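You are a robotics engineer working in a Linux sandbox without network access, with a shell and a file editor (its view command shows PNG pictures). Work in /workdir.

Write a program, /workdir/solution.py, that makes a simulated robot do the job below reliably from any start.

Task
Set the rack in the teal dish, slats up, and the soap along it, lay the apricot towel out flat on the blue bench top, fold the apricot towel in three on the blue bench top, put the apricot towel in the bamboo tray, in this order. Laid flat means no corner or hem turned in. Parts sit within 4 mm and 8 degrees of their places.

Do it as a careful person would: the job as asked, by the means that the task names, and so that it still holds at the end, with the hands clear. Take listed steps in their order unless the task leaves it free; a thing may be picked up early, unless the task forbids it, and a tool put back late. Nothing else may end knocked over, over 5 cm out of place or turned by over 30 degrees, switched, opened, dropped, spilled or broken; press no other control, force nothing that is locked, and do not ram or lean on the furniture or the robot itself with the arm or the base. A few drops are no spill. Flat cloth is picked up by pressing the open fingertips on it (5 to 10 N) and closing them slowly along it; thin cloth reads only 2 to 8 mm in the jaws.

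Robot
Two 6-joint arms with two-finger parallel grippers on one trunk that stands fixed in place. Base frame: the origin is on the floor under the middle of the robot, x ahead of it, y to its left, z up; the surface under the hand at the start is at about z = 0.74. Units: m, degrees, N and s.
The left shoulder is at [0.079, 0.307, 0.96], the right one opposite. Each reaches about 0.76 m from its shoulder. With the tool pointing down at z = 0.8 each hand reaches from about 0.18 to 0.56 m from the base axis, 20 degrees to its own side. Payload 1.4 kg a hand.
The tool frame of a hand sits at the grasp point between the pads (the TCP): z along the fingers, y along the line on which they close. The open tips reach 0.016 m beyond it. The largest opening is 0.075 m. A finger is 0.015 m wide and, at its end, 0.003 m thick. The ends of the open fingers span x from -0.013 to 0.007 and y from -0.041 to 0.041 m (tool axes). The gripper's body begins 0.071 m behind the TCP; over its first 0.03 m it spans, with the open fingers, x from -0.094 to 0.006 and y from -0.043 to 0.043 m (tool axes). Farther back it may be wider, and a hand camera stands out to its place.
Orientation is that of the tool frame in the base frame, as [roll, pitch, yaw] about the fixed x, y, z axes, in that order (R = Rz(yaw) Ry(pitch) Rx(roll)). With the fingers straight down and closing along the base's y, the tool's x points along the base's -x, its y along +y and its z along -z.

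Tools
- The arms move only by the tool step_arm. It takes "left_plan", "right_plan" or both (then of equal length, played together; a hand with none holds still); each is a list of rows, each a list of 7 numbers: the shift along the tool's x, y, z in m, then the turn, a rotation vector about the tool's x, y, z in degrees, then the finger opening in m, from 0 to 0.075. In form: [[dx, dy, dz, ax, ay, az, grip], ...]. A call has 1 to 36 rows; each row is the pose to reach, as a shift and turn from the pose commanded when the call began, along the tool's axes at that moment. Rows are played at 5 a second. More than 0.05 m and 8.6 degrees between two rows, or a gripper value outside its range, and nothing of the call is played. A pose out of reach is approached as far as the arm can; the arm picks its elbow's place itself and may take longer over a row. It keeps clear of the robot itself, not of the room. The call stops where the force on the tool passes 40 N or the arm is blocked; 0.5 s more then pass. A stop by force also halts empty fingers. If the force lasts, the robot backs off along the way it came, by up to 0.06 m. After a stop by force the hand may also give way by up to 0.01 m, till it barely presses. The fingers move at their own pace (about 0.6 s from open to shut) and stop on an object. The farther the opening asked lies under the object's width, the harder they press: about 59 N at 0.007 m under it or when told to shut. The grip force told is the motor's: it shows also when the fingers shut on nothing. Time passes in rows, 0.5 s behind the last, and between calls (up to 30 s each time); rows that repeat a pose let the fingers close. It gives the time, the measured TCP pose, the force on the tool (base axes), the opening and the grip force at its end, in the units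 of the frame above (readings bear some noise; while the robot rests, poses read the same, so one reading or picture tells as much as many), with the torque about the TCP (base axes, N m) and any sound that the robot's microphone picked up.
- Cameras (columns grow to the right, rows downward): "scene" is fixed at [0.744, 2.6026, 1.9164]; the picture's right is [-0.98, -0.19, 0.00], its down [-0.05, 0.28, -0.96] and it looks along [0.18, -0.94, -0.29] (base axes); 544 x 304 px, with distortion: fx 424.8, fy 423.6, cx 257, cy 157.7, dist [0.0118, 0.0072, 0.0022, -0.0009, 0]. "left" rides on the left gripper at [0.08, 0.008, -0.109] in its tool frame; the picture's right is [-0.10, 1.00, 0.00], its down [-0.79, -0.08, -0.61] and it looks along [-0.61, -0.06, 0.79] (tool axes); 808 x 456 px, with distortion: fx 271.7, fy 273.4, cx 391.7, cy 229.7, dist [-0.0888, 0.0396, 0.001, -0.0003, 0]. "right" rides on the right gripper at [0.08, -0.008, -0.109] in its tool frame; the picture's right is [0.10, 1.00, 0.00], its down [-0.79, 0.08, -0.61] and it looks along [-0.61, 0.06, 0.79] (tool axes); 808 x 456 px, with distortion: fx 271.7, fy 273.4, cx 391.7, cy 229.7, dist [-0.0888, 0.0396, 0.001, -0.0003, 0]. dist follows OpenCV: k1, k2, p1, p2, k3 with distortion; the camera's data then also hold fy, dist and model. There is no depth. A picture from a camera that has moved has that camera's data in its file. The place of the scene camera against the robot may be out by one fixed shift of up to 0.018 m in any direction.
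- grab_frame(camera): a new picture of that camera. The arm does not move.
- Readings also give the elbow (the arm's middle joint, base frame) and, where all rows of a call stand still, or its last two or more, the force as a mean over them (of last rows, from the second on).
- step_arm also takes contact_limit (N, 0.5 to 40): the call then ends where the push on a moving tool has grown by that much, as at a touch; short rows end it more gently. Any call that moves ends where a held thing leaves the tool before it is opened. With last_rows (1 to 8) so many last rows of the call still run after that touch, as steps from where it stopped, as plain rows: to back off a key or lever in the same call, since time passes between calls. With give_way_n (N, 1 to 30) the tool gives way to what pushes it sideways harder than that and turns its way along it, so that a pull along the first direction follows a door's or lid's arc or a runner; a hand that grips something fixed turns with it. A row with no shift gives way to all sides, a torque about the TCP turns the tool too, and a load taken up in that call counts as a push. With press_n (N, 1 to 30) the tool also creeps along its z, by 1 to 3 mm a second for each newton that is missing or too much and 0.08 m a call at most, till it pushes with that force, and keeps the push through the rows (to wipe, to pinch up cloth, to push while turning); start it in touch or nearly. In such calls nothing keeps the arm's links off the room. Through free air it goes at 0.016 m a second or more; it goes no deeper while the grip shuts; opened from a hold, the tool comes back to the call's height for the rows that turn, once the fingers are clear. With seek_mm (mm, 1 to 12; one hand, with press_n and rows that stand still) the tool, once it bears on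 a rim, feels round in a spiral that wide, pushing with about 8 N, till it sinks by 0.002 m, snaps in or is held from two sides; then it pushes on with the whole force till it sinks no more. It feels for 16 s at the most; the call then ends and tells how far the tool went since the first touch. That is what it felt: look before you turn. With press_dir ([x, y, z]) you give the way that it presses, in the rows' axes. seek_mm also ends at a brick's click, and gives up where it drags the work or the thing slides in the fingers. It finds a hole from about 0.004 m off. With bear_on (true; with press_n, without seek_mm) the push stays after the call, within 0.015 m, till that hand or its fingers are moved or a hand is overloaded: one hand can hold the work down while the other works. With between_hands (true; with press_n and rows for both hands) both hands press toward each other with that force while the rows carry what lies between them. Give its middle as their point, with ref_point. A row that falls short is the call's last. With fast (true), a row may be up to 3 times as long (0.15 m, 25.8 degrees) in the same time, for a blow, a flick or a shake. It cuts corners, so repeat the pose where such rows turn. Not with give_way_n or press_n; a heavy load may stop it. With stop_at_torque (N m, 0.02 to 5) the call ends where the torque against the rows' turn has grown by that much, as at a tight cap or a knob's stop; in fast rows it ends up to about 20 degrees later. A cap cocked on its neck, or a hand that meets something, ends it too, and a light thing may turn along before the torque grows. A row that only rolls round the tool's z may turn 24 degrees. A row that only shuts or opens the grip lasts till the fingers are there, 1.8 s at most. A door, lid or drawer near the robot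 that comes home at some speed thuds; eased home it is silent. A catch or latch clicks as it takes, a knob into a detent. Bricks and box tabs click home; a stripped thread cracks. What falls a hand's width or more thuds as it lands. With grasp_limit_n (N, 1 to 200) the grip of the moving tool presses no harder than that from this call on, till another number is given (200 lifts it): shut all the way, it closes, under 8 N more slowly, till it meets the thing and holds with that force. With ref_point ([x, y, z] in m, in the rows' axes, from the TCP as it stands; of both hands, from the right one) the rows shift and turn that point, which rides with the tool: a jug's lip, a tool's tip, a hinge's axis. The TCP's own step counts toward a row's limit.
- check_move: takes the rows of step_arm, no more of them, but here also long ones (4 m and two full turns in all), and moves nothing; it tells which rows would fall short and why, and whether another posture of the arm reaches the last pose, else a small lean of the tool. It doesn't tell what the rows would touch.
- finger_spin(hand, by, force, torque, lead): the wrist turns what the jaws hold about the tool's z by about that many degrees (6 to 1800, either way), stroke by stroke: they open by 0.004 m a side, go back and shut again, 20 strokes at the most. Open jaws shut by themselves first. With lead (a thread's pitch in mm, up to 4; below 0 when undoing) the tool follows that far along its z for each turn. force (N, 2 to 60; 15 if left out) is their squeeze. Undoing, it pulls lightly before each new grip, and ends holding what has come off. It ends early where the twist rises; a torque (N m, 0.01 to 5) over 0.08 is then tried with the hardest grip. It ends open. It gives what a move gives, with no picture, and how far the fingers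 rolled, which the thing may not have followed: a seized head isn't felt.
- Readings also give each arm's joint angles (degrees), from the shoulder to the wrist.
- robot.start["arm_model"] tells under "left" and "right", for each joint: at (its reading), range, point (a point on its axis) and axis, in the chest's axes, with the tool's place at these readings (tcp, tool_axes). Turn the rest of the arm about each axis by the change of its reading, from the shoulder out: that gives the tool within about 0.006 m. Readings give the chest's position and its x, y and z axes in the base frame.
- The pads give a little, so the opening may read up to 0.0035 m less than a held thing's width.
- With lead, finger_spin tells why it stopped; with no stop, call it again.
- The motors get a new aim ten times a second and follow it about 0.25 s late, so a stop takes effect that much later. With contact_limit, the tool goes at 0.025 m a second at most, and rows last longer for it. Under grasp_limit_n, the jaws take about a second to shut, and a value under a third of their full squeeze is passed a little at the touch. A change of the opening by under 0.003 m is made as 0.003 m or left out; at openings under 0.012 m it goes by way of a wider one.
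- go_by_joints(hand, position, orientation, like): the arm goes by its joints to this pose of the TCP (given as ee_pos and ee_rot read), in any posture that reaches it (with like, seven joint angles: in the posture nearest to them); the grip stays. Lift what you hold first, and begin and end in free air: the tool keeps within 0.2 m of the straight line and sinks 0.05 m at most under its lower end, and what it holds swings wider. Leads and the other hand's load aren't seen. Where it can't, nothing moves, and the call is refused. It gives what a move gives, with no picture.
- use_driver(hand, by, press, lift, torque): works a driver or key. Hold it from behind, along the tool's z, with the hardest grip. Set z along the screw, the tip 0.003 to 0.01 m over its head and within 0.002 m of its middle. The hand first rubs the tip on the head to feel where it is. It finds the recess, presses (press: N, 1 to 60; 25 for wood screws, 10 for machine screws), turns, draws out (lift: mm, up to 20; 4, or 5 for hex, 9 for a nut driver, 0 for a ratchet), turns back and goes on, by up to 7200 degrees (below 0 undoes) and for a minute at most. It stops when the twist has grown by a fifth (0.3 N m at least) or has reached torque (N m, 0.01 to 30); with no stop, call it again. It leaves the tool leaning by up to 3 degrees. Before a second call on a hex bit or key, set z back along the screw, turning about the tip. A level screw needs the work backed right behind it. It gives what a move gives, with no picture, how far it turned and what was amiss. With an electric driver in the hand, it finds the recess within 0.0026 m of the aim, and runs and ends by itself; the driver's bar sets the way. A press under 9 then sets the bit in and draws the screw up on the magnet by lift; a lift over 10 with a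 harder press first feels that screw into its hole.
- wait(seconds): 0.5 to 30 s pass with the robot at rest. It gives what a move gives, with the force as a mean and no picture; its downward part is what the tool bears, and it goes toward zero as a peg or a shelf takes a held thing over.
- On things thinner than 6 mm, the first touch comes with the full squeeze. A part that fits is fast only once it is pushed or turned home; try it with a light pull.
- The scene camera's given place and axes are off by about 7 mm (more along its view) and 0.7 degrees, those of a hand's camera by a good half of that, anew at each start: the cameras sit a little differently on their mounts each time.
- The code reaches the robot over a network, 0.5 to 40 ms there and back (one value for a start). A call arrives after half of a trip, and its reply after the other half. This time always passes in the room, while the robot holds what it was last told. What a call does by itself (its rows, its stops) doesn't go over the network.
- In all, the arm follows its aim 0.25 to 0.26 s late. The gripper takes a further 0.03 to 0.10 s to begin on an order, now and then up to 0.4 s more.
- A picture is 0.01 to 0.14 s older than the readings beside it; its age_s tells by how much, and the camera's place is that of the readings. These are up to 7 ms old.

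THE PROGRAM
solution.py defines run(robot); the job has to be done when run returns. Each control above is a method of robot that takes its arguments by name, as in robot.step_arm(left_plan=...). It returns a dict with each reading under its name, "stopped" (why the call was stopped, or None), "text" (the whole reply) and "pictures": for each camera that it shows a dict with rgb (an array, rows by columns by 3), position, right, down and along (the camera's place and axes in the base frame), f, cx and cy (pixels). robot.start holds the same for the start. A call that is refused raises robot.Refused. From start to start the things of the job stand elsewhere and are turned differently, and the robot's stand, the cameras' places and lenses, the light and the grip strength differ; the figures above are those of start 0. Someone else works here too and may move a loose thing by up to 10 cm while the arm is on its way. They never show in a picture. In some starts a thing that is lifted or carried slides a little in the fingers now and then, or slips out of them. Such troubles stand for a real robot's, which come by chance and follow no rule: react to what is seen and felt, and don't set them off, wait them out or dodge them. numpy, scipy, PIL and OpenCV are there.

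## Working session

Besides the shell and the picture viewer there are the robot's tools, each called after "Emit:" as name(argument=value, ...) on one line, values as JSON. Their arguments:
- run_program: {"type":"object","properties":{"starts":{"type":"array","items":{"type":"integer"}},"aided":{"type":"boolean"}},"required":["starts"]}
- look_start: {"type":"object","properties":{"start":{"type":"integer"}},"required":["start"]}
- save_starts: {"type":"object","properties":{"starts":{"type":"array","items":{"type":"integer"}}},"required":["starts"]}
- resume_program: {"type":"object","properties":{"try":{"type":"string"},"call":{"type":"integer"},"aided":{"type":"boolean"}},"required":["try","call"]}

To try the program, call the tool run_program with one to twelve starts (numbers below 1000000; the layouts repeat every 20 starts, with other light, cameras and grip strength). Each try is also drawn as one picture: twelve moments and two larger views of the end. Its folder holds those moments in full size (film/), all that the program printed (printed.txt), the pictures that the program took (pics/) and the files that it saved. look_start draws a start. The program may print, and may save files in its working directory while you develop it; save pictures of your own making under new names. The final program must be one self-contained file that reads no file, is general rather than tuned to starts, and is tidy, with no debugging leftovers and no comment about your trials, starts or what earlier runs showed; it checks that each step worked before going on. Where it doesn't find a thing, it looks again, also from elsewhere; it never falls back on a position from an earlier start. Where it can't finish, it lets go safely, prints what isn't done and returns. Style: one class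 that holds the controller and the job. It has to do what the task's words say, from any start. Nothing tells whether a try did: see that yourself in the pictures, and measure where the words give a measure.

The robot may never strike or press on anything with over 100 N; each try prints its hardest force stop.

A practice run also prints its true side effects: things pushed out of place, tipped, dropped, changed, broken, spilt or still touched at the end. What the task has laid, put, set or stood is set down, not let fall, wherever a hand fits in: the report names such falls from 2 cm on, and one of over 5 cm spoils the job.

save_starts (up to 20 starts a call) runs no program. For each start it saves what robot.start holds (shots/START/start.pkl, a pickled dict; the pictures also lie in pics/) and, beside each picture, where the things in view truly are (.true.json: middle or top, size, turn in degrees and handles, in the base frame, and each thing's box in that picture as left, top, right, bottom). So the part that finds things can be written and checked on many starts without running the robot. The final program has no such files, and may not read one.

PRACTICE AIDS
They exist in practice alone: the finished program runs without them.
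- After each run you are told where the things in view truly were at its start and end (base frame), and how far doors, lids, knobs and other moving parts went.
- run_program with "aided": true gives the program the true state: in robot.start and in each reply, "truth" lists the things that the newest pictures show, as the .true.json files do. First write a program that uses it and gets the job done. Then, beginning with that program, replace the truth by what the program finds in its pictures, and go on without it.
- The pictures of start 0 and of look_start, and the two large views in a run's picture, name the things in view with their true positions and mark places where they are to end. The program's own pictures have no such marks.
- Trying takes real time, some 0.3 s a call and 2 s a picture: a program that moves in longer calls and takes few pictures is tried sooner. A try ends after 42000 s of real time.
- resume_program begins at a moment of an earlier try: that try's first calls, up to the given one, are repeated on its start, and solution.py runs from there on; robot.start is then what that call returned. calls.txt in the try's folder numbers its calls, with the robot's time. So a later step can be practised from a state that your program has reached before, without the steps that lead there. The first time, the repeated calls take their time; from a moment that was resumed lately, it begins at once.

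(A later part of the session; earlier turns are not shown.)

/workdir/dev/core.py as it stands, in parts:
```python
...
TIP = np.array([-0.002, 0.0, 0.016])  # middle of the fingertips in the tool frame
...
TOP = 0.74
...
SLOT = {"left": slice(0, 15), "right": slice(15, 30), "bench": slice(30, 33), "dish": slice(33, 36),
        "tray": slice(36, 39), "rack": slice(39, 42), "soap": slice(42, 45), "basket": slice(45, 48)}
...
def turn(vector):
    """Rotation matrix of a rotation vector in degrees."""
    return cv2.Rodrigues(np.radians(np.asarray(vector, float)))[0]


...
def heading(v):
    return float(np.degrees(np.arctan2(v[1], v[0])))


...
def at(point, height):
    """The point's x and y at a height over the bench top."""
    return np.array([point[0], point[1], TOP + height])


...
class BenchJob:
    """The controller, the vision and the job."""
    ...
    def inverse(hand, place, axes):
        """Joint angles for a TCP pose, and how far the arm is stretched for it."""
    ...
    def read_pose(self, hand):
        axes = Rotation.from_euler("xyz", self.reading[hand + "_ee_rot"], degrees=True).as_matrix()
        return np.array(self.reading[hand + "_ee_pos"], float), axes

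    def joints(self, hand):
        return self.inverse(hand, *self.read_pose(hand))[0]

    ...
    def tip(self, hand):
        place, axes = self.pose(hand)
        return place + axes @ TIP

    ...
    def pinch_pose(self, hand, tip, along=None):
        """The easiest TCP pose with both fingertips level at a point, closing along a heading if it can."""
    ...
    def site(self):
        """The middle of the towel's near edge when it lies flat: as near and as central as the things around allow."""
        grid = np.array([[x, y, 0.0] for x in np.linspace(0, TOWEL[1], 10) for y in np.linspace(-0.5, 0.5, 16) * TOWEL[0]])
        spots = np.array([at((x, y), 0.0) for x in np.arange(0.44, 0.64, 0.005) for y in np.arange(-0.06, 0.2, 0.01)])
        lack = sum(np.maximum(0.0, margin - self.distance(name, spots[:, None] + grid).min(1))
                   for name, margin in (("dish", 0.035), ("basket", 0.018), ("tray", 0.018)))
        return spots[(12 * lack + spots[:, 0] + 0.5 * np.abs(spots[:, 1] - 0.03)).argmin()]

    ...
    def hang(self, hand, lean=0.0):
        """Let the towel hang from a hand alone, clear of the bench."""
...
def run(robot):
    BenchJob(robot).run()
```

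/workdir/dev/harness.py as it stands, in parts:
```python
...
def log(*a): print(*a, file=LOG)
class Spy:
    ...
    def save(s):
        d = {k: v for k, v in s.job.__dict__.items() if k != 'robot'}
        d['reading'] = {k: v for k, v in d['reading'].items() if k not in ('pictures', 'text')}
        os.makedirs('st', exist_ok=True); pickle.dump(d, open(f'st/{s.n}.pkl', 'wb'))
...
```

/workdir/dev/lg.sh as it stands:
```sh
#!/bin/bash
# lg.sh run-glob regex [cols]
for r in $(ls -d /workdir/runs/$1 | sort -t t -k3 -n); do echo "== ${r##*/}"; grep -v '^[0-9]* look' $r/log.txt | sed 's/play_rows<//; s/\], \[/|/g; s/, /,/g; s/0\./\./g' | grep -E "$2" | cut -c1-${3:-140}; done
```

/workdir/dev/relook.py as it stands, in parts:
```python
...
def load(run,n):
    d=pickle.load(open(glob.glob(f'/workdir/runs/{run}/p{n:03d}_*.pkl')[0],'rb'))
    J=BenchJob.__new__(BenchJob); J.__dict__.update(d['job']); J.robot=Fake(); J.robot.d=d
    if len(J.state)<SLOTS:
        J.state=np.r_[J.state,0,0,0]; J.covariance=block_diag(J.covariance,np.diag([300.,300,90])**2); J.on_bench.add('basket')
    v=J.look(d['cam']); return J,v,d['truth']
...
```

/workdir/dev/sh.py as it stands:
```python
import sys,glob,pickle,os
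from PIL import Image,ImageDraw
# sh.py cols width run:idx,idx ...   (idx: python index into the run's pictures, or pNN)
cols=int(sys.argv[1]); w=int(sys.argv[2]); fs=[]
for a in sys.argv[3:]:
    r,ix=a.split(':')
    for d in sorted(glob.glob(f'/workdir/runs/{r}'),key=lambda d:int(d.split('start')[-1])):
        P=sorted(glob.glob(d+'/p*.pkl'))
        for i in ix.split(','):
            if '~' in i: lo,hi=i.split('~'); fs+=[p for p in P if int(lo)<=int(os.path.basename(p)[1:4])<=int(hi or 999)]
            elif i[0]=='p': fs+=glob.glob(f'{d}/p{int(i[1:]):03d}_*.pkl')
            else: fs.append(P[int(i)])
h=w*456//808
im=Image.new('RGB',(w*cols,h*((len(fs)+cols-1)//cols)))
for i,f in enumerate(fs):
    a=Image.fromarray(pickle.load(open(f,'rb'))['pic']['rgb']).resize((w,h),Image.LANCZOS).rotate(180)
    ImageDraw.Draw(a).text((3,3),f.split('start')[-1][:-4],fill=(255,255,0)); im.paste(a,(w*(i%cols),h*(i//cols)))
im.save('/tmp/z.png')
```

```bash
cd /workdir/dev; grep '##' ../runs/020_start111/log.txt | sed 's/\], \[/|/g; s/, /,/g; s/0\./\./g' | cut -c1-260 | sed -n 14,40p; ls ../runs/020_start111/ ../runs/020_start111/film | head -120 | tr '\n' ' '
```

```text
  ## corners [([.747,.356],-86,.06,'A6'),([.608,.257],-42,.07,'B4'),([.519,-.019],12,.1,'D3')]
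  ## again [([.604,.262],-42,.05,'B5')]
  ## steep 81 LB25 RC13 [[734,241,4|601,256,71|653,89,392|671,107,141]] .2
  ## round 81 {'left': 'flat','right': 'hanging'} LB25 RC13 [[734,241,4|601,256,71|653,89,392|671,107,141]] .2
  ## curtain 82 LB24 RC11 [[613,322,102|630,295,324|657,-114,339|630,-113,90]] .19
  ## laid 84 LB23 RC16 [[534,333,5|725,295,52|742,-124,51|491,-115,3]] .85
  ## round 86 {'left': None,'right': None} [[533,333,5|791,301,8|752,-137,10|490,-114,3]] 1.0
  ## inspect 89 mid [.644 .091] yaw -4 span .441 depth .276 ext [.282 .461] area .1203 diag .513 flat True TRUE 1.0 top 10 diag 518 512 [[533,333,5|791,301,8|752,-137,10|490,-114,3]] 
  ## hem 95 RC123 [[529,314,5|789,286,8|733,-160,10|493,-130,3]] .99
  ## pulled 97 .060000000000000005 [.656 .24  .74 ] [.655 .229 .74 ] RD107 [[510,247,5|774,219,8|705,-227,7|535,-140,3]] .9
  ## over 98 RC107 [[511,248,5|774,219,8|735,-1,39|569,-24,58]] .65
  ## inspect 105 mid [.633 .081] yaw -3 span .296 depth .276 ext [.29  .311] area .0792 diag .380 flat False TRUE .67 top 39 diag 338 337 [[511,248,5|774,219,8|736,-3,39|575,-53,25]] 
  ## hem 111 LA109 [[531,260,4|761,228,7|738,3,39|574,-43,20]] .65
  ## pulled 112 .0 [ .625 -.068  .74 ] [ .625 -.063  .74 ] LA109 [[531,259,4|761,227,7|738,2,39|574,-44,20]] .65
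  ## over 113 LD62 [[625,70,27|639,101,59|739,-6,39|576,-61,11]] .36
  ## inspect 120 mid [.632 .027] yaw -3 span .174 depth .275 ext [.298 .179] area .0430 diag .295 flat False TRUE .37 top 56 diag 149 184 [[617,76,19|633,121,25|742,-3,39|579,-55,11]] 
  ## stack 129 LD103 [[606,80,19|628,122,24|736,-3,40|573,-55,10]] .35
  ## lifted 131 LD180 [[574,68,98|598,104,3|643,-45,3|578,-31,127]] .14
  ## over tray 134 LA185 [[623,557,128|599,637,8|625,549,8|632,643,110]] .14
  ## down 135 LA99 [[513,595,8|598,638,8|617,549,8|551,638,15]] .35
  ## inspect 143 mid [.578 .621] yaw 0 span .179 depth .286 ext [.32  .194] area .0431 diag .293 flat False TRUE .36 top 48 diag 113 45 [[513,594,8|598,637,8|617,548,8|553,637,15]] 
  ## round 143 {'left': None,'right': None} [[513,594,8|598,637,8|617,548,8|553,637,15]] .36
  ## inspect 146 mid [.591 .649] yaw 0 span .230 depth .294 ext [.322 .24 ] area .0556 diag .312 flat False TRUE .36 top 48 diag 113 45 [[514,595,8|599,638,8|618,549,8|554,638,15]] 
  ## corners []
  ## corners []
  ## round 158 {'left': 'anywhere','right': None} LA41 [[500,607,7|598,638,8|612,550,8|546,643,13]] .34
  ## fresh [.604 .01  .184] B13 85 .065
../runs/020_start111/: calls.txt film film.png log.txt p002_left.pkl p003_right.pkl p005_left.pkl p006_right.pkl p008_left.pkl p009_right.pkl p012_right.pkl p020_left.pkl p022_left.pkl p024_left.pkl p026_left.pkl p028_left.pkl p030_left.pkl p032_left.pkl p039_right.pkl p041_right.pkl p043_right.pkl p045_right.pkl p047_right.pkl p049_right.pkl p056_left.pkl p058_left.pkl p060_left.pkl p062_left.pkl p064_left.pkl p066_left.pkl p074_left.pkl p076_left.pkl p088_left.pkl p089_right.pkl p091_right.pkl p097_left.pkl p099_over.pkl p100_over.pkl p104_left.pkl p105_right.pkl p107_left.pkl p112_right.pkl p114_over.pkl p115_over.pkl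 p119_left.pkl p120_right.pkl p122_left.pkl p125_left.pkl p130_stack.pkl p132_lifted.pkl p133_lifted.pkl p136_down.pkl p141_left.pkl p143_left.pkl p145_left.pkl p146_right.pkl p148_left.pkl p150_right.pkl p153_left.pkl p162_right.pkl p164_right.pkl p166_right.pkl p168_right.pkl p170_right.pkl p172_right.pkl p174_right.pkl p176_right.pkl p182_right.pkl pics printed.txt solution.py st  ../runs/020_start111/film: 00_0s.png 01_18s.png 02_47s.png 03_65s.png 04_88s.png 05_108s.png 06_137s.png 07_163s.png 08_205s.png 09_242s.png 10_305s.png 11_349s.png 
```

```bash
cd /workdir/dev; python3 sh.py 4 480 '020_start111:86~143'; python3 -c "
from PIL import Image; print(Image.open('/tmp/z.png').size)"
```

```text
(1920, 1620)
```

View /tmp/z.png

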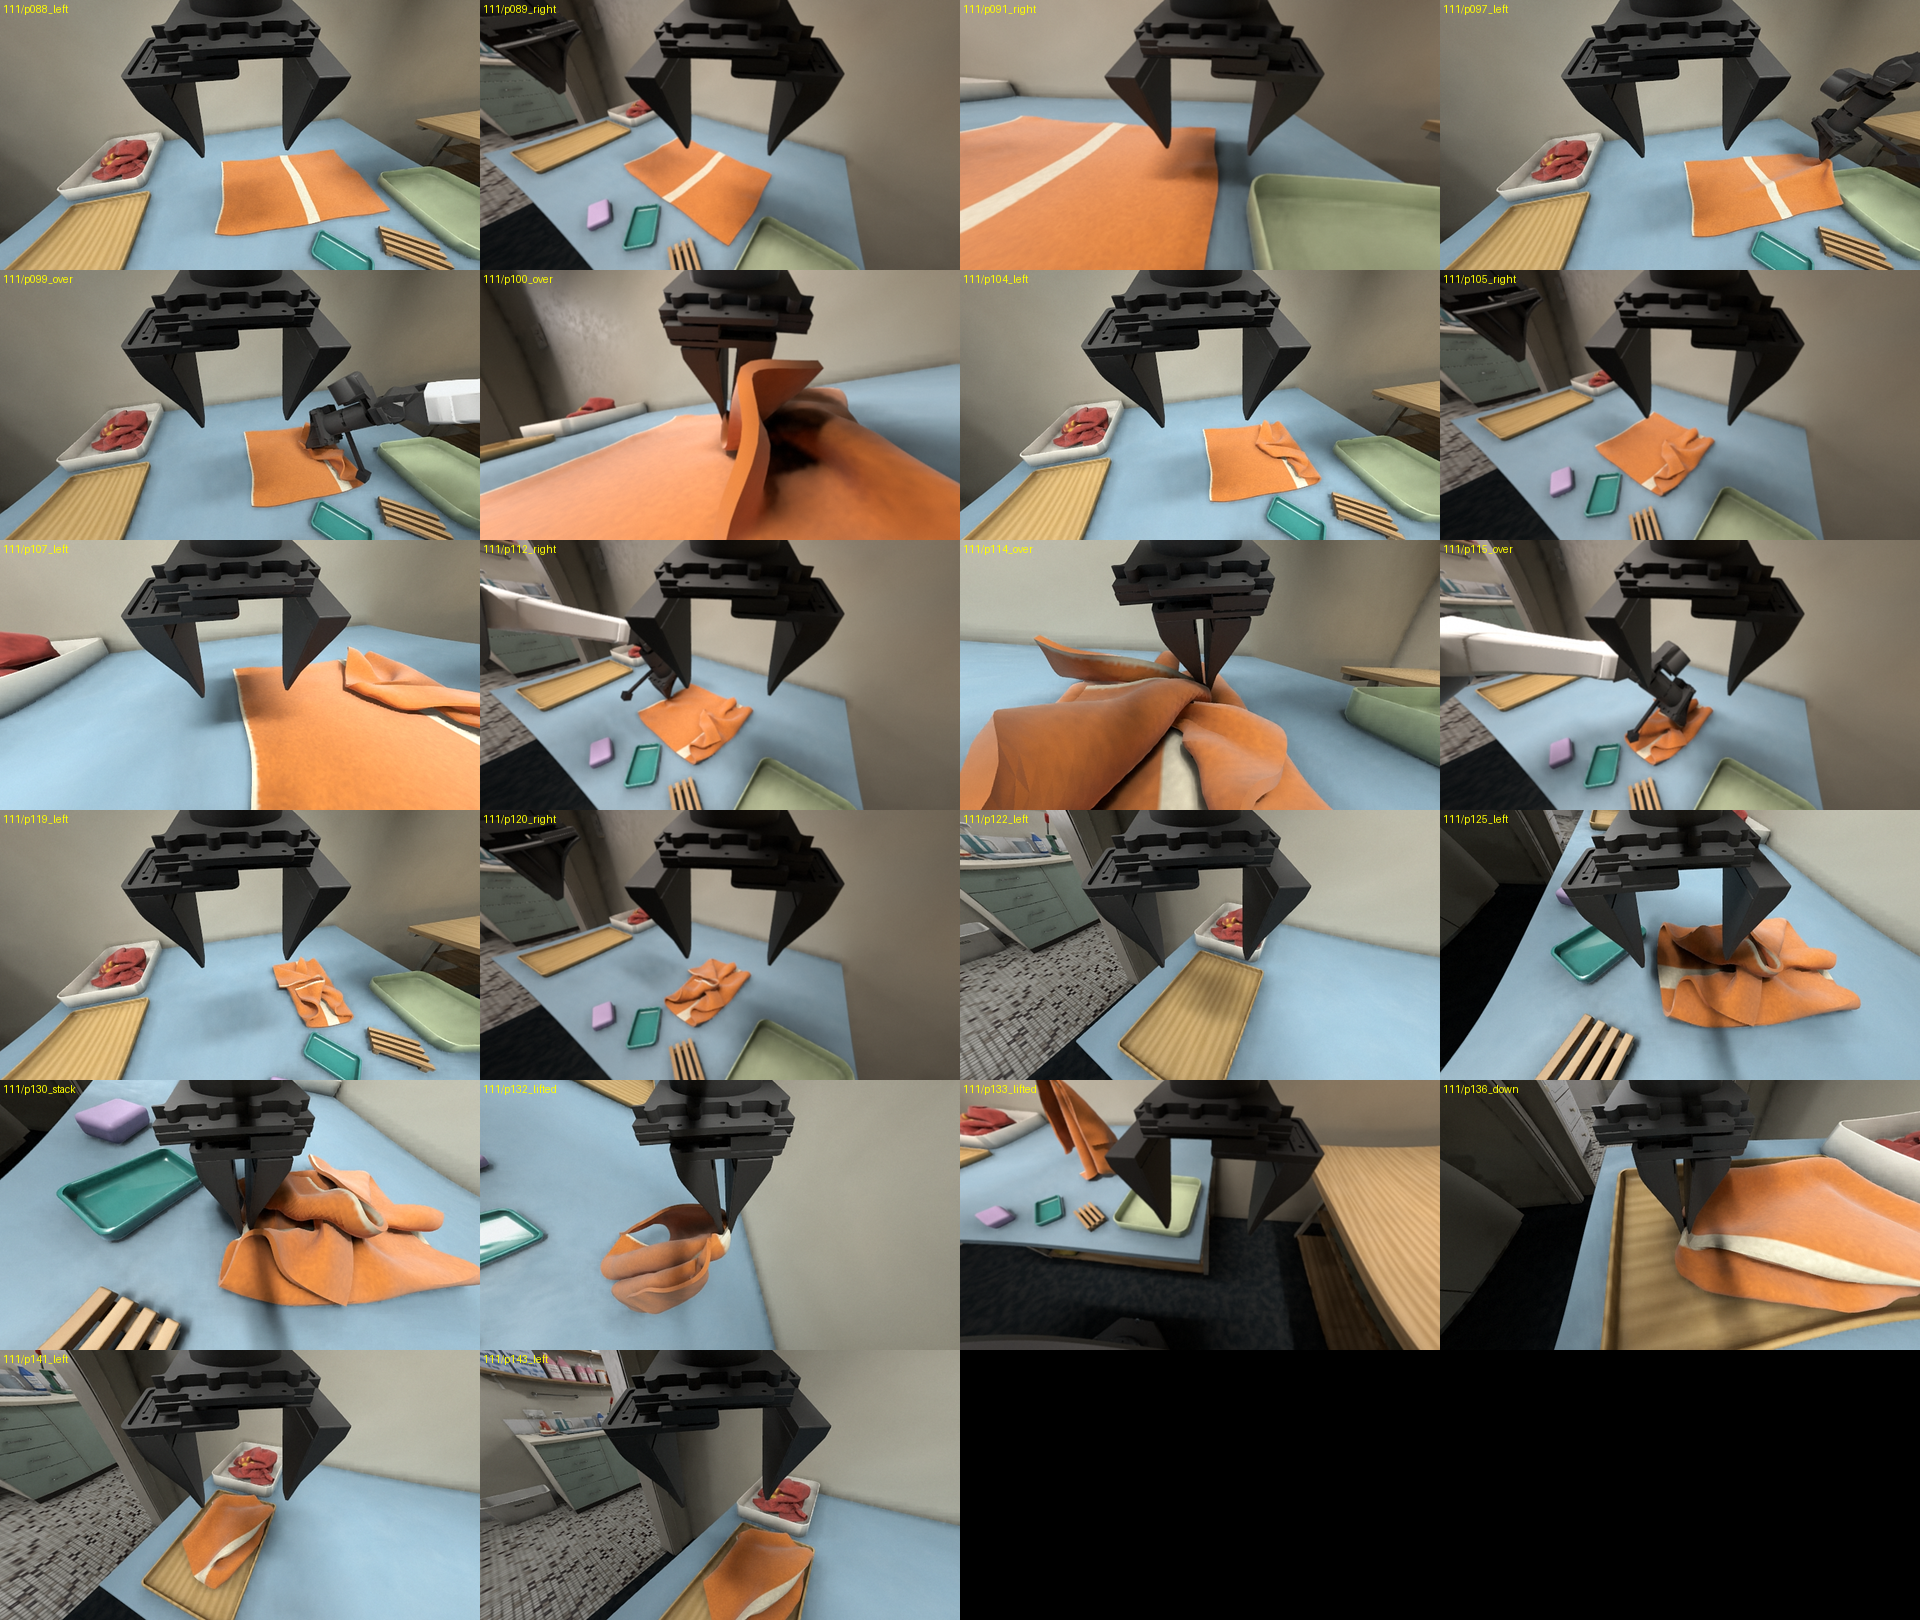

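```bash
cd /workdir/dev; grep '##' ../runs/020_start80/log.txt | sed 's/\], \[/|/g; s/, /,/g; s/0\./\./g' | cut -c1-220 | sed -n 5,24p; python3 - <<'E'
import glob,subprocess,re
a=[]
for s in (80,81,102,103):
    L=open(f'/workdir/runs/020_start{s}/log.txt').read()
    n=[int(x) for x in re.findall(r'## inspect (\d+)',L)][0]
    f=[int(x) for x in re.findall(r'## flap (\d+)',L) if int(x)<n][-1]
    a.append(f'020_start{s}:{f+1}~{f+5}'); a.append(f'020_start{s}:{n-1}~{n}')
print(a); subprocess.run(['python3','sh.py','4','480']+a)
E
```

```text
  ## taken 33 .317 LB8 RD148 [[528,-28,202|568,-60,187|509,16,326|497,2,359]] .15
  ## round 36 {'left': 'hanging','right': None} LB8 [[543,29,362|526,30,613|538,-74,243|465,49,132]] .15
  ## fresh [.451 .05  .136] D4 77 .051
  ## taken 50 .472 LB7 RD19 [[538,17,361|526,29,614|488,-32,231|453,90,140]] .12
  ## spread 51 LB7 RD16 [[464,162,94|469,260,337|461,-132,271|478,-202,320]] .29
  ## flap 54 LB7 [[460,173,3|663,269,72|698,-128,8|653,-213,15]] .52
  ## corners [([.577,-.187],36,.072,'D82'),([.71,-.124],158,.048,'C14'),([.461,.175],-28,.05,'A3')]
  ## round 56 {'left': 'hanging','right': None} LB6 [[461,173,3|665,269,72|699,-128,8|654,-213,15]] .52
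  ## fresh [ .458 -.017  .133] D4 74 .02
  ## taken 71 .476 LB7 RD21 [[527,52,373|523,35,620|581,-73,242|465,19,135]] .11
  ## spread 72 LB7 RD18 [[464,165,94|465,261,334|496,-129,195|482,-208,311]] .3
  ## flap 75 RD19 [[449,163,3|653,262,14|658,-148,8|670,-215,45]] .49
  ## corners [([.45,.164],-25,.084,'A3')]
  ## again [([.448,.163],-26,.084,'A3')]
  ## steep 84 LA31 RD22 [[541,169,77|678,75,3|607,41,272|590,3,385]] .12
  ## round 84 {'left': 'flat','right': 'hanging'} LA31 RD22 [[541,169,77|678,75,3|607,41,272|590,3,385]] .12
  ## curtain 85 LA32 RD20 [[561,233,317|592,213,107|586,-95,212|592,-179,320]] .22
  ## laid 87 LA31 RD21 [[661,237,45|492,212,3|594,-99,3|687,-181,36]] .54
  ## round 89 {'left': None,'right': None} [[663,252,16|492,212,3|589,-91,3|641,-185,5]] .59
  ## inspect 92 mid [.629 .025] yaw 6 span .408 depth .224 ext [.234 .434] area .0747 diag .433 flat False TRUE .59 top 36 diag 351 424 [[663,251,16|492,211,3|589,-92,3|641,-186,5]] 
['020_start80:76~80', '020_start80:91~92', '020_start81:109~113', '020_start81:124~125', '020_start102:93~97', '020_start102:108~109', '020_start103:61~65', '020_start103:76~77']
```

View /tmp/z.png

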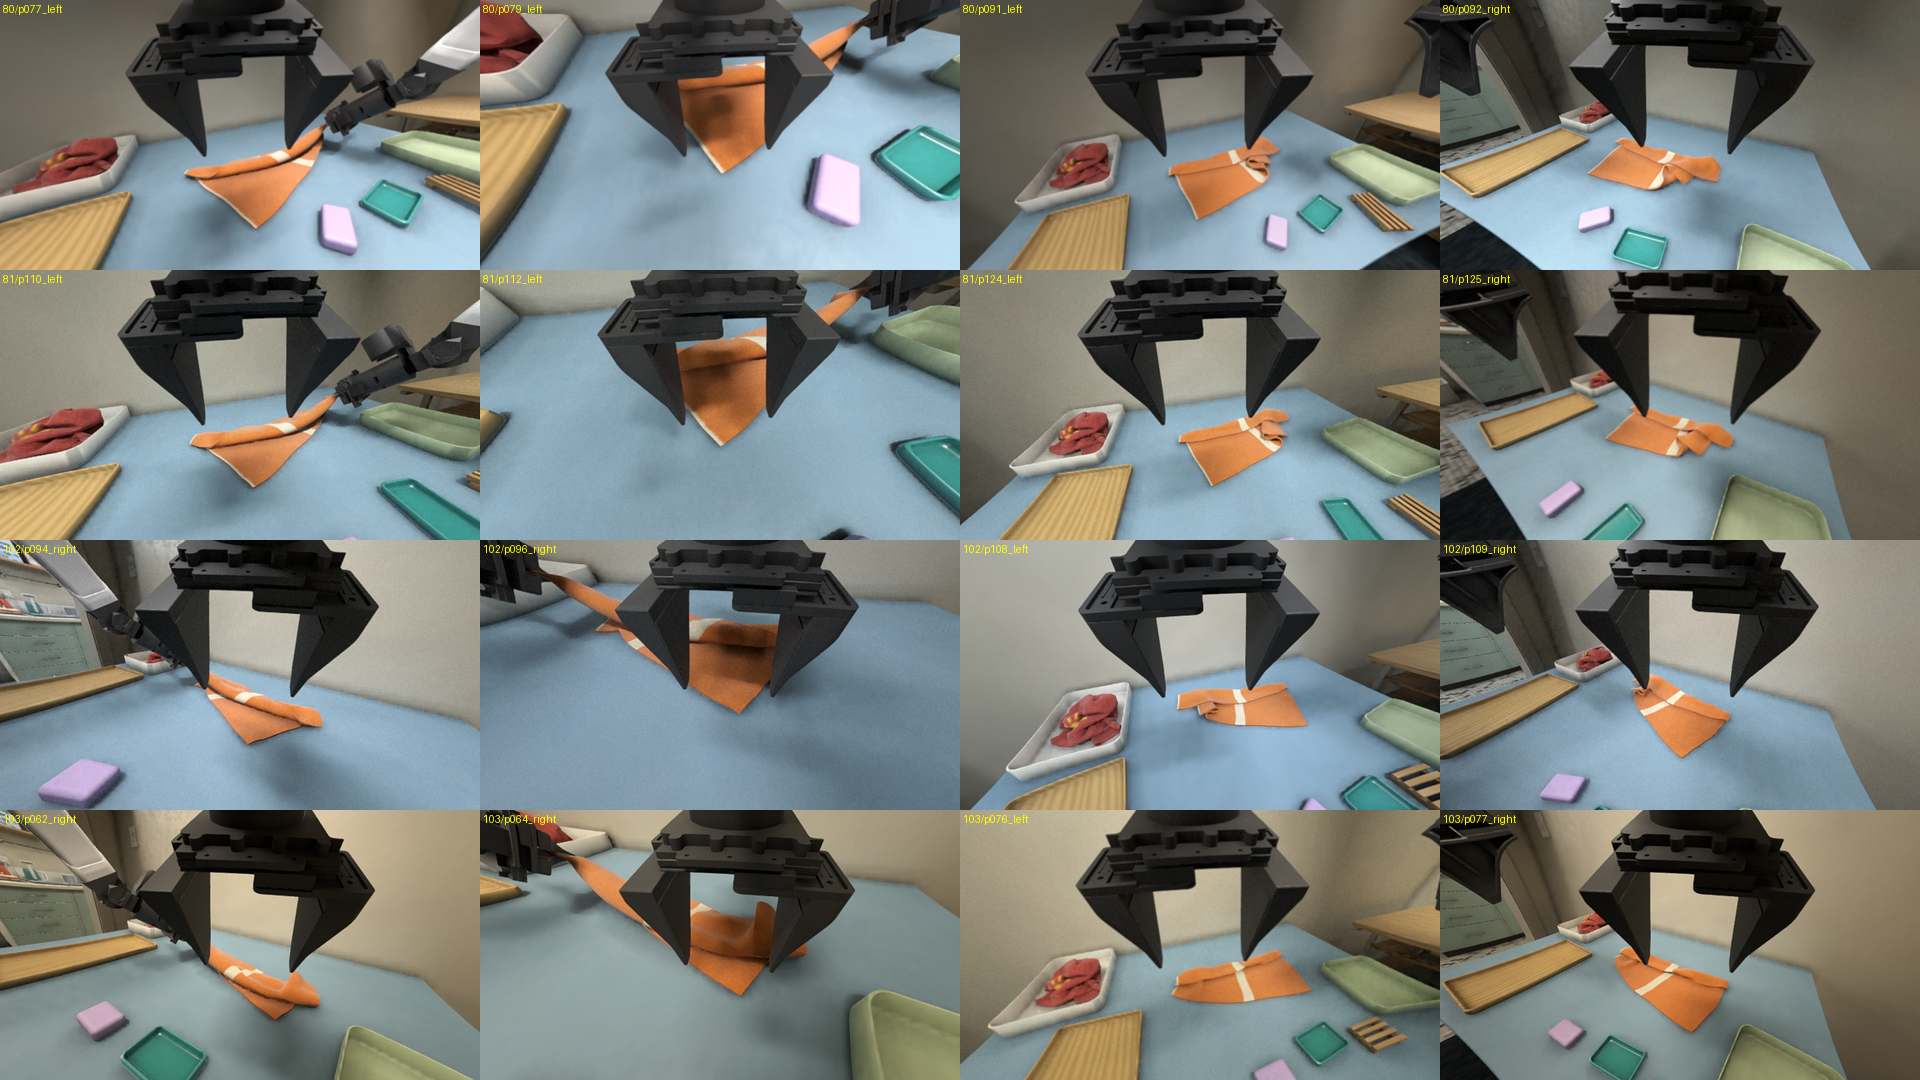

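```bash
cd /workdir/dev; cat > /tmp/t3.py <<'E'
from core import *
import glob,json,pickle
np.set_printoptions(precision=3,suppress=True,linewidth=200)
def layout(s):
    T={}
    for f in glob.glob(f'/workdir/shots/{s}/**/*.true.json',recursive=True):
        d=json.load(open(f)); d=d if isinstance(d,list) else d.get('things',d)
        for t in d: T[t['name']]=t
    J=BenchJob(SimpleNamespace(start=pickle.load(open(f'/workdir/shots/{s}/start.pkl','rb'))))
    for k,n in dict(dish='teal soap dish',tray='bamboo',basket='basket',bench='bench',rack='rack',soap='guest soap').items():
        t=[v for m,v in T.items() if n in m]
        if t: c=t[0].get('centre') or t[0].get('top'); J.state[SLOT[k]]=c[0]*1e3,c[1]*1e3,t[0].get('yaw',0)
    return J,T
if __name__=='__main__':
  for s in range(20):
    J,T=layout(s); site=J.site()
    if s==0:
        print(list(T)); print([ (r,J.pinch_pose('left',at((0.06+r,0.3),0)+[0,0,0]) is not None) for r in np.arange(.64,.74,.01).round(2)])
    out=[]
    for sh in (0,.04,.08,.12):
        p=J.pinch_pose('left',site+[0.02,-0.225+0.025+sh,0])
        out.append('-' if p is None else '%d/%d'%(heading(p[1][:,1])-90 if heading(p[1][:,1])>-90 else heading(p[1][:,1])+270,np.degrees(np.arccos(-p[1][2,2]))))
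    f=J.pinch_pose('right',site+[0.26-.024,-0.225+0.024,0])
    print(s,'site',site[:2],*[k[0:2]+str(J.state[SLOT[k]].round().astype(int).tolist()) for k in('dish','tray','basket','bench')],'N',out,'F',f is not None)
E
PYTHONPATH=$PYTHONPATH:. python3 /tmp/t3.py
```

```text
['teal soap dish', 'slatted soap rack', 'lavender guest soap', 'apricot towel', 'blue bench top', 'guest tray', 'towel basket', 'bamboo tray']
[(np.float64(0.64), True), (np.float64(0.65), True), (np.float64(0.66), True), (np.float64(0.67), False), (np.float64(0.68), False), (np.float64(0.69), False), (np.float64(0.7), False), (np.float64(0.71), False), (np.float64(0.72), False), (np.float64(0.73), False)]
0 site [0.46 0.03] di[384, -89, 101] tr[472, 482, -92] ba[419, -380, -92] be[628, 70, -90] N ['-78/39', '-68/29', '-42/21', '-39/14'] F True
1 site [0.44 0.07] di[316, -18, 171] tr[0, 0, 0] ba[468, -281, -85] be[578, 170, -90] N ['-47/24', '-44/18', '-41/11', '-37/6'] F True
2 site [0.44 0.03] di[275, -86, -85] tr[0, 0, 0] ba[330, -382, -83] be[528, 70, -90] N ['-49/32', '-47/24', '-44/18', '-41/11'] F True
3 site [0.44 0.03] di[348, -39, 94] tr[423, 463, -94] ba[432, -345, -98] be[578, 120, -90] N ['-72/32', '-47/24', '-44/18', '-41/11'] F True
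4 site [ 0.44 -0.02] di[328, -144, 9] tr[419, 403, -95] ba[365, -432, -92] be[578, 20, -90] N ['-67/42', '-50/32', '-47/26', '-44/21'] F True
5 site [0.59 0.09] di[446, 18, -78] tr[528, 512, -97] ba[575, -253, -105] be[678, 170, -90] N ['-', '-', '-45/39', '-42/32'] F False
6 site [0.56 0.03] di[337, -116, 12] tr[435, 388, -89] ba[513, -343, -52] be[578, 20, -90] N ['-', '-', '-36/39', '-33/32'] F False
7 site [0.495 0.03 ] di[423, -34, -88] tr[542, 451, -90] ba[523, -330, -96] be[678, 120, -90] N ['-', '-80/39', '-78/32', '-37/21'] F False
8 site [ 0.48 -0.06] di[404, -127, -80] tr[530, 359, -86] ba[507, -445, -87] be[678, 20, -90] N ['-', '-', '-69/42', '-44/32'] F True
9 site [ 0.44 -0.06] di[348, -137, -114] tr[474, 360, -98] ba[422, -434, -103] be[628, 20, -90] N ['-', '-74/42', '-57/32', '-47/26'] F True
10 site [0.47 0.04] di[379, -26, -168] tr[0, 0, 0] ba[416, -331, -85] be[628, 120, -90] N ['-16/39', '-81/32', '-41/21', '-38/14'] F True
11 site [0.525 0.09 ] di[431, 84, 41] tr[0, 0, 0] ba[483, -250, -95] be[678, 220, -90] N ['-40/36', '-22/29', '-34/24', '-30/21'] F False
12 site [0.44 0.03] di[344, -23, -26] tr[0, 0, 0] ba[380, -333, -97] be[578, 120, -90] N ['-27/32', '-47/24', '-44/18', '-41/11'] F True
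13 site [0.535 0.06 ] di[446, 17, -115] tr[0, 0, 0] ba[519, -284, -95] be[678, 170, -90] N ['-26/42', '-8/39', '-73/36', '-32/24'] F False
14 site [0.44 0.07] di[280, -88, 174] tr[0, 0, 0] ba[417, -284, -84] be[528, 70, -90] N ['-47/24', '-44/18', '-41/11', '-37/6'] F True
15 site [0.54 0.03] di[446, -112, -163] tr[0, 0, 0] ba[481, -440, -90] be[678, 20, -90] N ['-', '-40/42', '-37/36', '-34/29'] F False
16 site [0.52 0.03] di[425, 71, -166] tr[515, 531, -93] ba[0, 0, 0] be[678, 170, -90] N ['-', '-41/39', '-31/32', '-13/26'] F False
17 site [0.44 0.05] di[353, -65, -102] tr[0, 0, 0] ba[536, -303, -93] be[628, 120, -90] N ['-78/29', '-45/21', '-42/14', '-39/8'] F True
18 site [0.44 0.03] di[359, -96, -111] tr[0, 0, 0] ba[547, -361, -77] be[628, 20, -90] N ['-79/36', '-47/24', '-44/18', '-41/11'] F True
19 site [0.52 0.06] di[436, 48, -112] tr[535, 554, -86] ba[482, -293, -83] be[678, 170, -90] N ['-35/39', '-24/32', '-6/29', '-33/24'] F False
```

```bash
cd /workdir/dev; ./lg.sh 020_start81 '^(5[3-9]|6[0-9]) ' 170; grep -E '^ *(57|58) ' ../runs/020_start81/calls.txt | cut -c1-600; cat > /tmp/t4.py <<'E'
from core import *
import pickle
np.set_printoptions(precision=1,suppress=True,linewidth=200)
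for run,n in (('020_start81',56),('020_start106',70)):
    J=BenchJob.__new__(BenchJob); J.__dict__.update(pickle.load(open(f'/workdir/runs/{run}/st/{n}.pkl','rb')))
    def step(**k):
        p0,r0=J.read_pose('left')
        for i,r in enumerate(k['left_plan']):
            p,R=p0+r0@r[:3],r0@turn(r[3:6]); q,st=J.inverse('left',p,R)
            if i%2==0: print(i,((p+R@TIP-[0,0,TOP])*1e3).round(),q,round(st,3))
    J.step=step; J.hang('left',30)
    J.__dict__.update(pickle.load(open(f'/workdir/runs/{run}/st/{n+1}.pkl','rb'))); print('ended',J.joints('left'),J.tip('left')*1e3-[0,0,740])
E
PYTHONPATH=$PYTHONPATH:. python3 /tmp/t4.py; python3 - <<'E'
import pickle
d=pickle.load(open('/workdir/shots/0/start.pkl','rb'))
print([(j['range']) for j in d['arm_model']['left']['joints']] if 'joints' in d['arm_model']['left'] else d['arm_model']['left'])
E
```

```text
== 020_start81
53 91.8 set_grip<let_go<find_second_corner<spread_out 3 R[ .642 -.164  .068] w.0749 F[-1.4,-.6,.5] 
54 94.4 sweep<let_go<find_second_corner 10 R[ .594 -.244  .16 ] w.0749 F[2.7,1.6,-.6] 
55 97.6 views_of<take_corner 13 R[ .391 -.1    .171] w.0749 F[1.3,1.4,-.9] 
57 101.5 sweep<hang<find_second_corner 27 L[.529 .044 .282] w.0023 F[-1.1,2.5,-1.0] 
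58 102.2 move<sight_corner 6 R[ .391 -.102  .172] w.0749 F[2.4,1.1,-.9] 
60 104.3 move<sight_corner 7 R[ .449 -.067  .033] w.0749 F[-.1,-1.1,2.5] stopped in row 7 (right hand): the force on the tool passed 
62 105.8 move<sight_corner 4 R[ .406 -.109  .09 ] w.0749 F[1.0,1.0,-1.3] 
64 107.4 move<sight_corner 4 R[ .447 -.14   .08 ] w.0749 F[-1.8,.8,.1] 
66 109.2 move<sight_corner 5 R[ .537 -.161  .068] w.0749 F[-5.1,1.4,1.1] 
68 113.3 sweep<hang<find_second_corner 16 L[.521 .035 .614] w.0023 F[-.2,-.4,-.6] 
69 114.4 rise<sight_corner 3 R[ .536 -.161  .145] w.0749 F[-5.0,1.3,-.7] 
57 101.5 s step_arm
58 102.2 s step_arm
0 [648. 290.  88.] [  6.7  44.5 108.9 -31.8  95.3 -95.8] 0.348
2 [647. 290. 114.] [  7.5  40.7 108.5 -27.7  97.9 -95.4] 0.35
4 [626. 256. 140.] [ 12.9  34.7 111.8 -24.4 103.4 -94.5] 0.339
6 [602. 208. 176.] [ 20.4  28.4 113.3 -19.5 110.3 -93.3] 0.334
8 [582. 158. 217.] [ 28.1  23.8 111.3 -13.  117.1 -92. ] 0.34
10 [558. 110. 253.] [ 35.7  21.  107.2  -5.5 123.6 -90.7] 0.354
12 [534.  62. 289.] [ 43.   20.4 100.5   2.7 129.8 -89.3] 0.375
14 [516.  23. 318.] [ 48.7  22.9  90.5  12.8 135.3 -88. ] 0.405
16 [516.  23. 383.] [ 48.7  22.2  76.6  27.3 135.3 -88. ] 0.441
18 [516.  23. 448.] [ 48.7  26.4  55.5  44.3 135.3 -88. ] 0.482
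20 [512.  28. 522.] [ 48.9  28.3  40.3  48.3 136.7 -90.8] 0.502
22 [509.  31. 587.] [ 49.2  26.3  39.2  35.1 138.4 -95.9] 0.504
24 [507.  33. 626.] [ 49.3  25.8  39.1  24.1 138.8 -99.9] 0.504
26 [514.  26. 627.] [  49.1   27.5   38.5   20.5  138.7 -101.3] 0.504
ended [ 45.6  22.9  95.5   8.2 131.3 -88. ] [528.7  43.9 281.7]
0 [646. 250.  67.] [  9.9  46.6 106.7 -28.4  93.3 -94. ] 0.356
2 [647. 250.  96.] [ 10.7  42.8 106.  -24.5  95.9 -93.6] 0.358
4 [627. 220. 126.] [ 15.8  36.5 109.  -20.6 101.4 -92.7] 0.348
6 [602. 176. 167.] [ 23.   29.9 110.1 -15.1 108.3 -91.4] 0.344
8 [580. 130. 212.] [ 30.3  25.  107.7  -8.2 115.1 -90. ] 0.352
10 [554.  85. 252.] [ 37.6  22.1 103.2  -0.2 121.7 -88.6] 0.367
12 [529.  41. 292.] [ 44.7  21.4  96.    8.5 128.  -87.2] 0.389
14 [522.  25. 337.] [ 47.6  23.5  83.1  21.6 133.5 -85.8] 0.425
16 [522.  25. 402.] [ 47.6  24.8  66.5  37.  133.5 -85.8] 0.463
18 [522.  25. 466.] [ 47.6  32.6  38.9  56.3 133.6 -86.5] 0.504
20 [518.  29. 541.] [ 48.1  28.1  39.5  43.6 135.8 -91. ] 0.503
22 [517.  31. 598.] [ 48.2  26.9  38.6  30.7 136.8 -95.8] 0.504
24 [524.  24. 612.] [ 48.1  28.5  38.   23.3 136.9 -98.6] 0.505
ended [ 35.8  24.1 103.9  -1.  119.8 -88.1] [557.2  96.5 235.5]
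{'at': [-21.52, 5.94, 0.0, 94.25, 80.06, 90.75, -21.31], 'range': [[-148.0, 173.0], [-88.0, 118.0], [0.0, 0.0], [2.0, 175.0], [-88.0, 88.0], [2.0, 178.0], [-118.0, 118.0]], 'point': [[0.06, 0.3, -0.0409], [0.0786, 0.3073, 0.0], [0.0786, 0.3073, 0.0], [0.104, 0.3173, 0.2626], [0.3382, 0.4097, 0.2783], [0.3747, 0.4241, 0.2041], [0.3376, 0.41, 0.169]], 'axis': [[0.0, 0.0, -1.0], [-0.3669, 0.9303, 0.0], [0.0, 0.0, 0.0], [-0.3669, 0.9303, 0.0], [-0.3669, 0.9303, 0.0], [0.9303, 0.3669, -0.0044], [0.0089, -0.0105, 0.9999]], 'slides': [False, False, False, False, False, False, False], 'tcp': [0.2925, 0.4112, 0.0384], 'tool_axes': [[-1.0, -0.0038, 0.0088], [-0.0037, 0.9999, 0.0105], [-0.0089, 0.0105, -0.9999]]}
```

```bash
cd /workdir/dev; grep look ../runs/020_start88/log.txt | head -20 | tr '\n' ';'; python3 sh.py 4 480 '020_start88:3,5,6,8,10,12,14,16'
```

```text
2 look left ['tray'];3 look right ['dish'];5 look left ['tray'];6 look right ['dish'];8 look left ['dish', 'soap', 'tray'];9 look right [];10 10.9 play_rows<park<lookouts 6 L[0.273 0.4   0.224] w0.0749 F[0.7, -1.1, -0.5] ;11 12.4 play_rows<move<lookouts 5 R[ 0.334 -0.129  0.193] w0.0749 F[1.9, -0.1, -0.5] ;12 look right [];13 14.7 play_rows<park<lookouts 8 R[ 0.266 -0.403  0.224] w0.0749 F[-1.8, 1.4, -1.4] ;14 16.9 play_rows<move<lookouts 8 L[0.332 0.127 0.195] w0.0749 F[-4.2, 2.0, -1.7] ;15 look left ['dish', 'soap', 'tray'];16 19.3 play_rows<park<lookouts 8 L[0.273 0.4   0.224] w0.0749 F[-2.1, -0.9, -1.8] ;17 21.9 play_rows<move<lookouts 10 R[ 0.423 -0.295  0.224] w0.0749 F[-3.9, 0.3, -1.5] ;18 look right [];19 24.4 play_rows<park<lookouts 9 R[ 0.276 -0.401  0.222] w0.0749 F[3.6, -0.2, 1.4] ;20 27.0 play_rows<move<lookouts 10 L[0.421 0.295 0.221] w0.0749 F[-3.8, -0.3, -1.7] ;21 look left ['soap', 'tray'];22 29.5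 play_rows<park<lookouts 9 L[0.273 0.402 0.226] w0.0749 F[0.6, -0.9, 0.3] ;23 30.8 play_rows<move<lookouts 4 R[ 0.301 -0.302  0.234] w0.0749 F[0.8, 0.2, -0.4] ;
```

View /tmp/z.png

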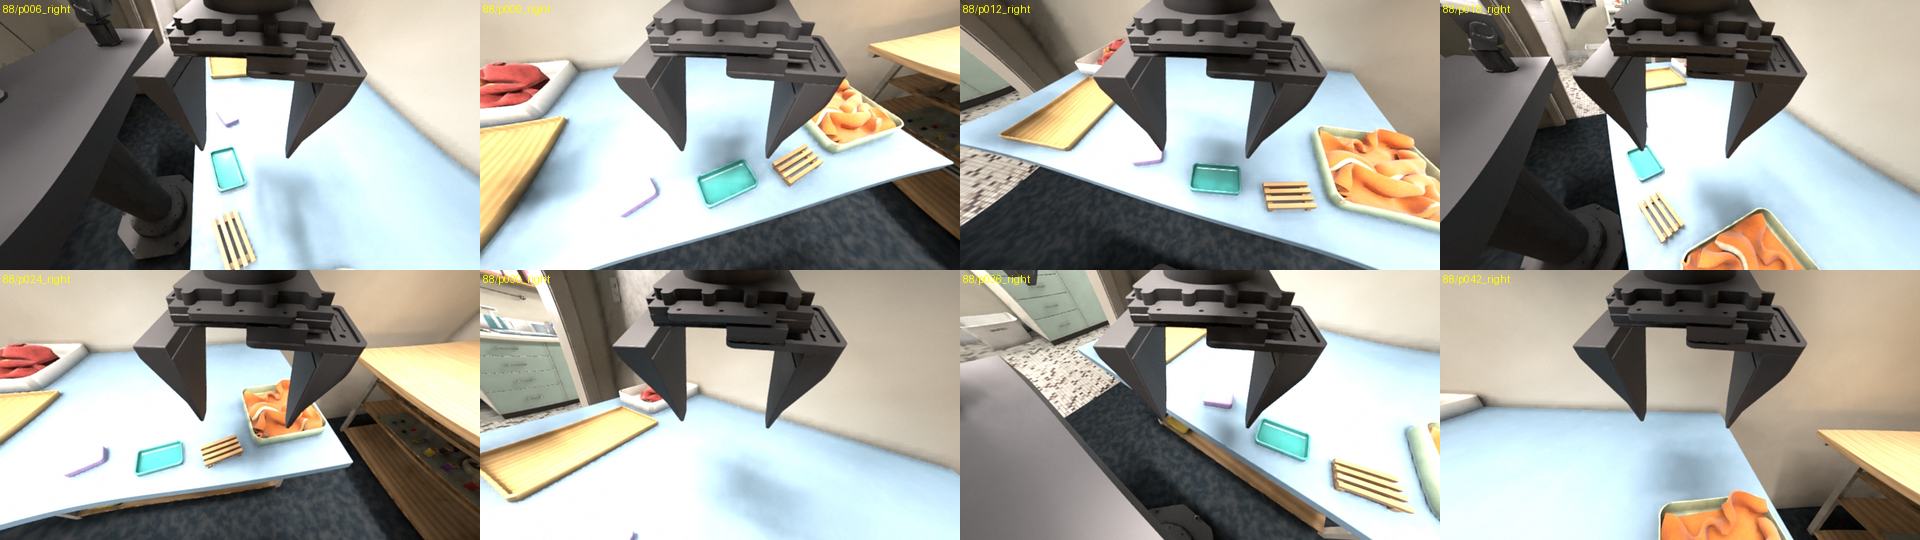

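```bash
cd /workdir/dev; cat > /tmp/t5.py <<'E'
from relook import *
from PIL import Image
import sys
COL=dict(bench=(60,60,160),dish=(0,255,200),soap=(255,0,255),basket=(150,255,0),wood=(255,220,0),towel=(255,80,0))
def maskpic(v):
    im=np.zeros(v.dark.shape+(3,),np.uint8)
    for k,c in COL.items(): im[v.mask[k]]=c
    return im[::-1,::-1]
if __name__=='__main__':
    ims=[]
    for a in sys.argv[1:]:
        r,n=a.split(':'); J,v,T=load(r,int(n)); ims.append(maskpic(v)); print(a,J.bench_colour[v.hand].round(2).tolist(),sorted(v.seen),'level',(v.picture['rgb'][300,400]/v.relative[300,400]).round())
    while len(ims)%3: ims.append(ims[0]*0)
    Image.fromarray(np.vstack([np.hstack(ims[i:i+3]) for i in range(0,len(ims),3)])).resize((1800,338*len(ims)//3)).save('/tmp/z.png')
E
PYTHONPATH=$PYTHONPATH:. python3 /tmp/t5.py 020_start88:{3,6,9,12,24,8}; python3 - <<'E'
import glob,numpy as np,pickle
from PIL import Image
rows=[]
for d in sorted(glob.glob('/workdir/runs/0*_start*')):
    s=int(d.split('start')[-1])
    for h in('left','right'):
        f=sorted(glob.glob(d+f'/p00[89]_{h}.pkl'))
        if f:
            im=pickle.load(open(f[0],'rb'))['pic']['rgb'][120:230,150:650].reshape(-1,3)
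            rows.append((s,h[0],round(float((im.min(1)>250).mean()),2),round(float((im[:,2]>250).mean()),2),int(np.percentile(im[:,1],75))))
rows=sorted(set(rows),key=lambda r:-r[3]); print(len({r[:2] for r in rows}),rows[:14], sorted(rows,key=lambda r:r[4])[:4])
E
```

```text
020_start88:3 [[0.01, -0.01], [0.04, -0.06]] ['bench', 'dish'] level [256. 255. 252.]
020_start88:6 [[-0.0, -0.02], [0.05, -0.07]] ['bench', 'dish'] level [255. 255. 249.]
020_start88:9 [[0.02, -0.01], [0.02, -0.05]] ['bench'] level [259. 255. 251.]
020_start88:12 [[0.04, -0.02], [0.01, -0.06]] ['bench'] level [263. 254. 247.]
020_start88:24 [[-0.0, -0.02], [0.02, -0.03]] ['bench', 'dish', 'rack'] level [251. 254. 250.]
020_start88:8 [[-0.12, 0.02], [-0.01, 0.0]] ['bench', 'dish', 'soap', 'tray'] level [151. 169. 170.]
60 [(88, 'r', 0.24, 0.58, 255), (115, 'r', 0.03, 0.2, 231), (46, 'l', 0.0, 0.2, 220), (17, 'r', 0.0, 0.14, 211), (48, 'l', 0.0, 0.11, 214), (8, 'l', 0.0, 0.04, 191), (8, 'l', 0.0, 0.04, 190), (8, 'l', 0.0, 0.04, 193), (51, 'l', 0.0, 0.03, 197), (80, 'l', 0.0, 0.02, 185), (11, 'l', 0.0, 0.02, 215), (11, 'l', 0.0, 0.02, 214), (80, 'r', 0.0, 0.02, 193), (25, 'r', 0.0, 0.01, 194)] [(5, 'l', 0.0, 0.0, 147), (111, 'r', 0.0, 0.0, 149), (5, 'r', 0.0, 0.0, 153), (63, 'l', 0.0, 0.0, 155)]
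```

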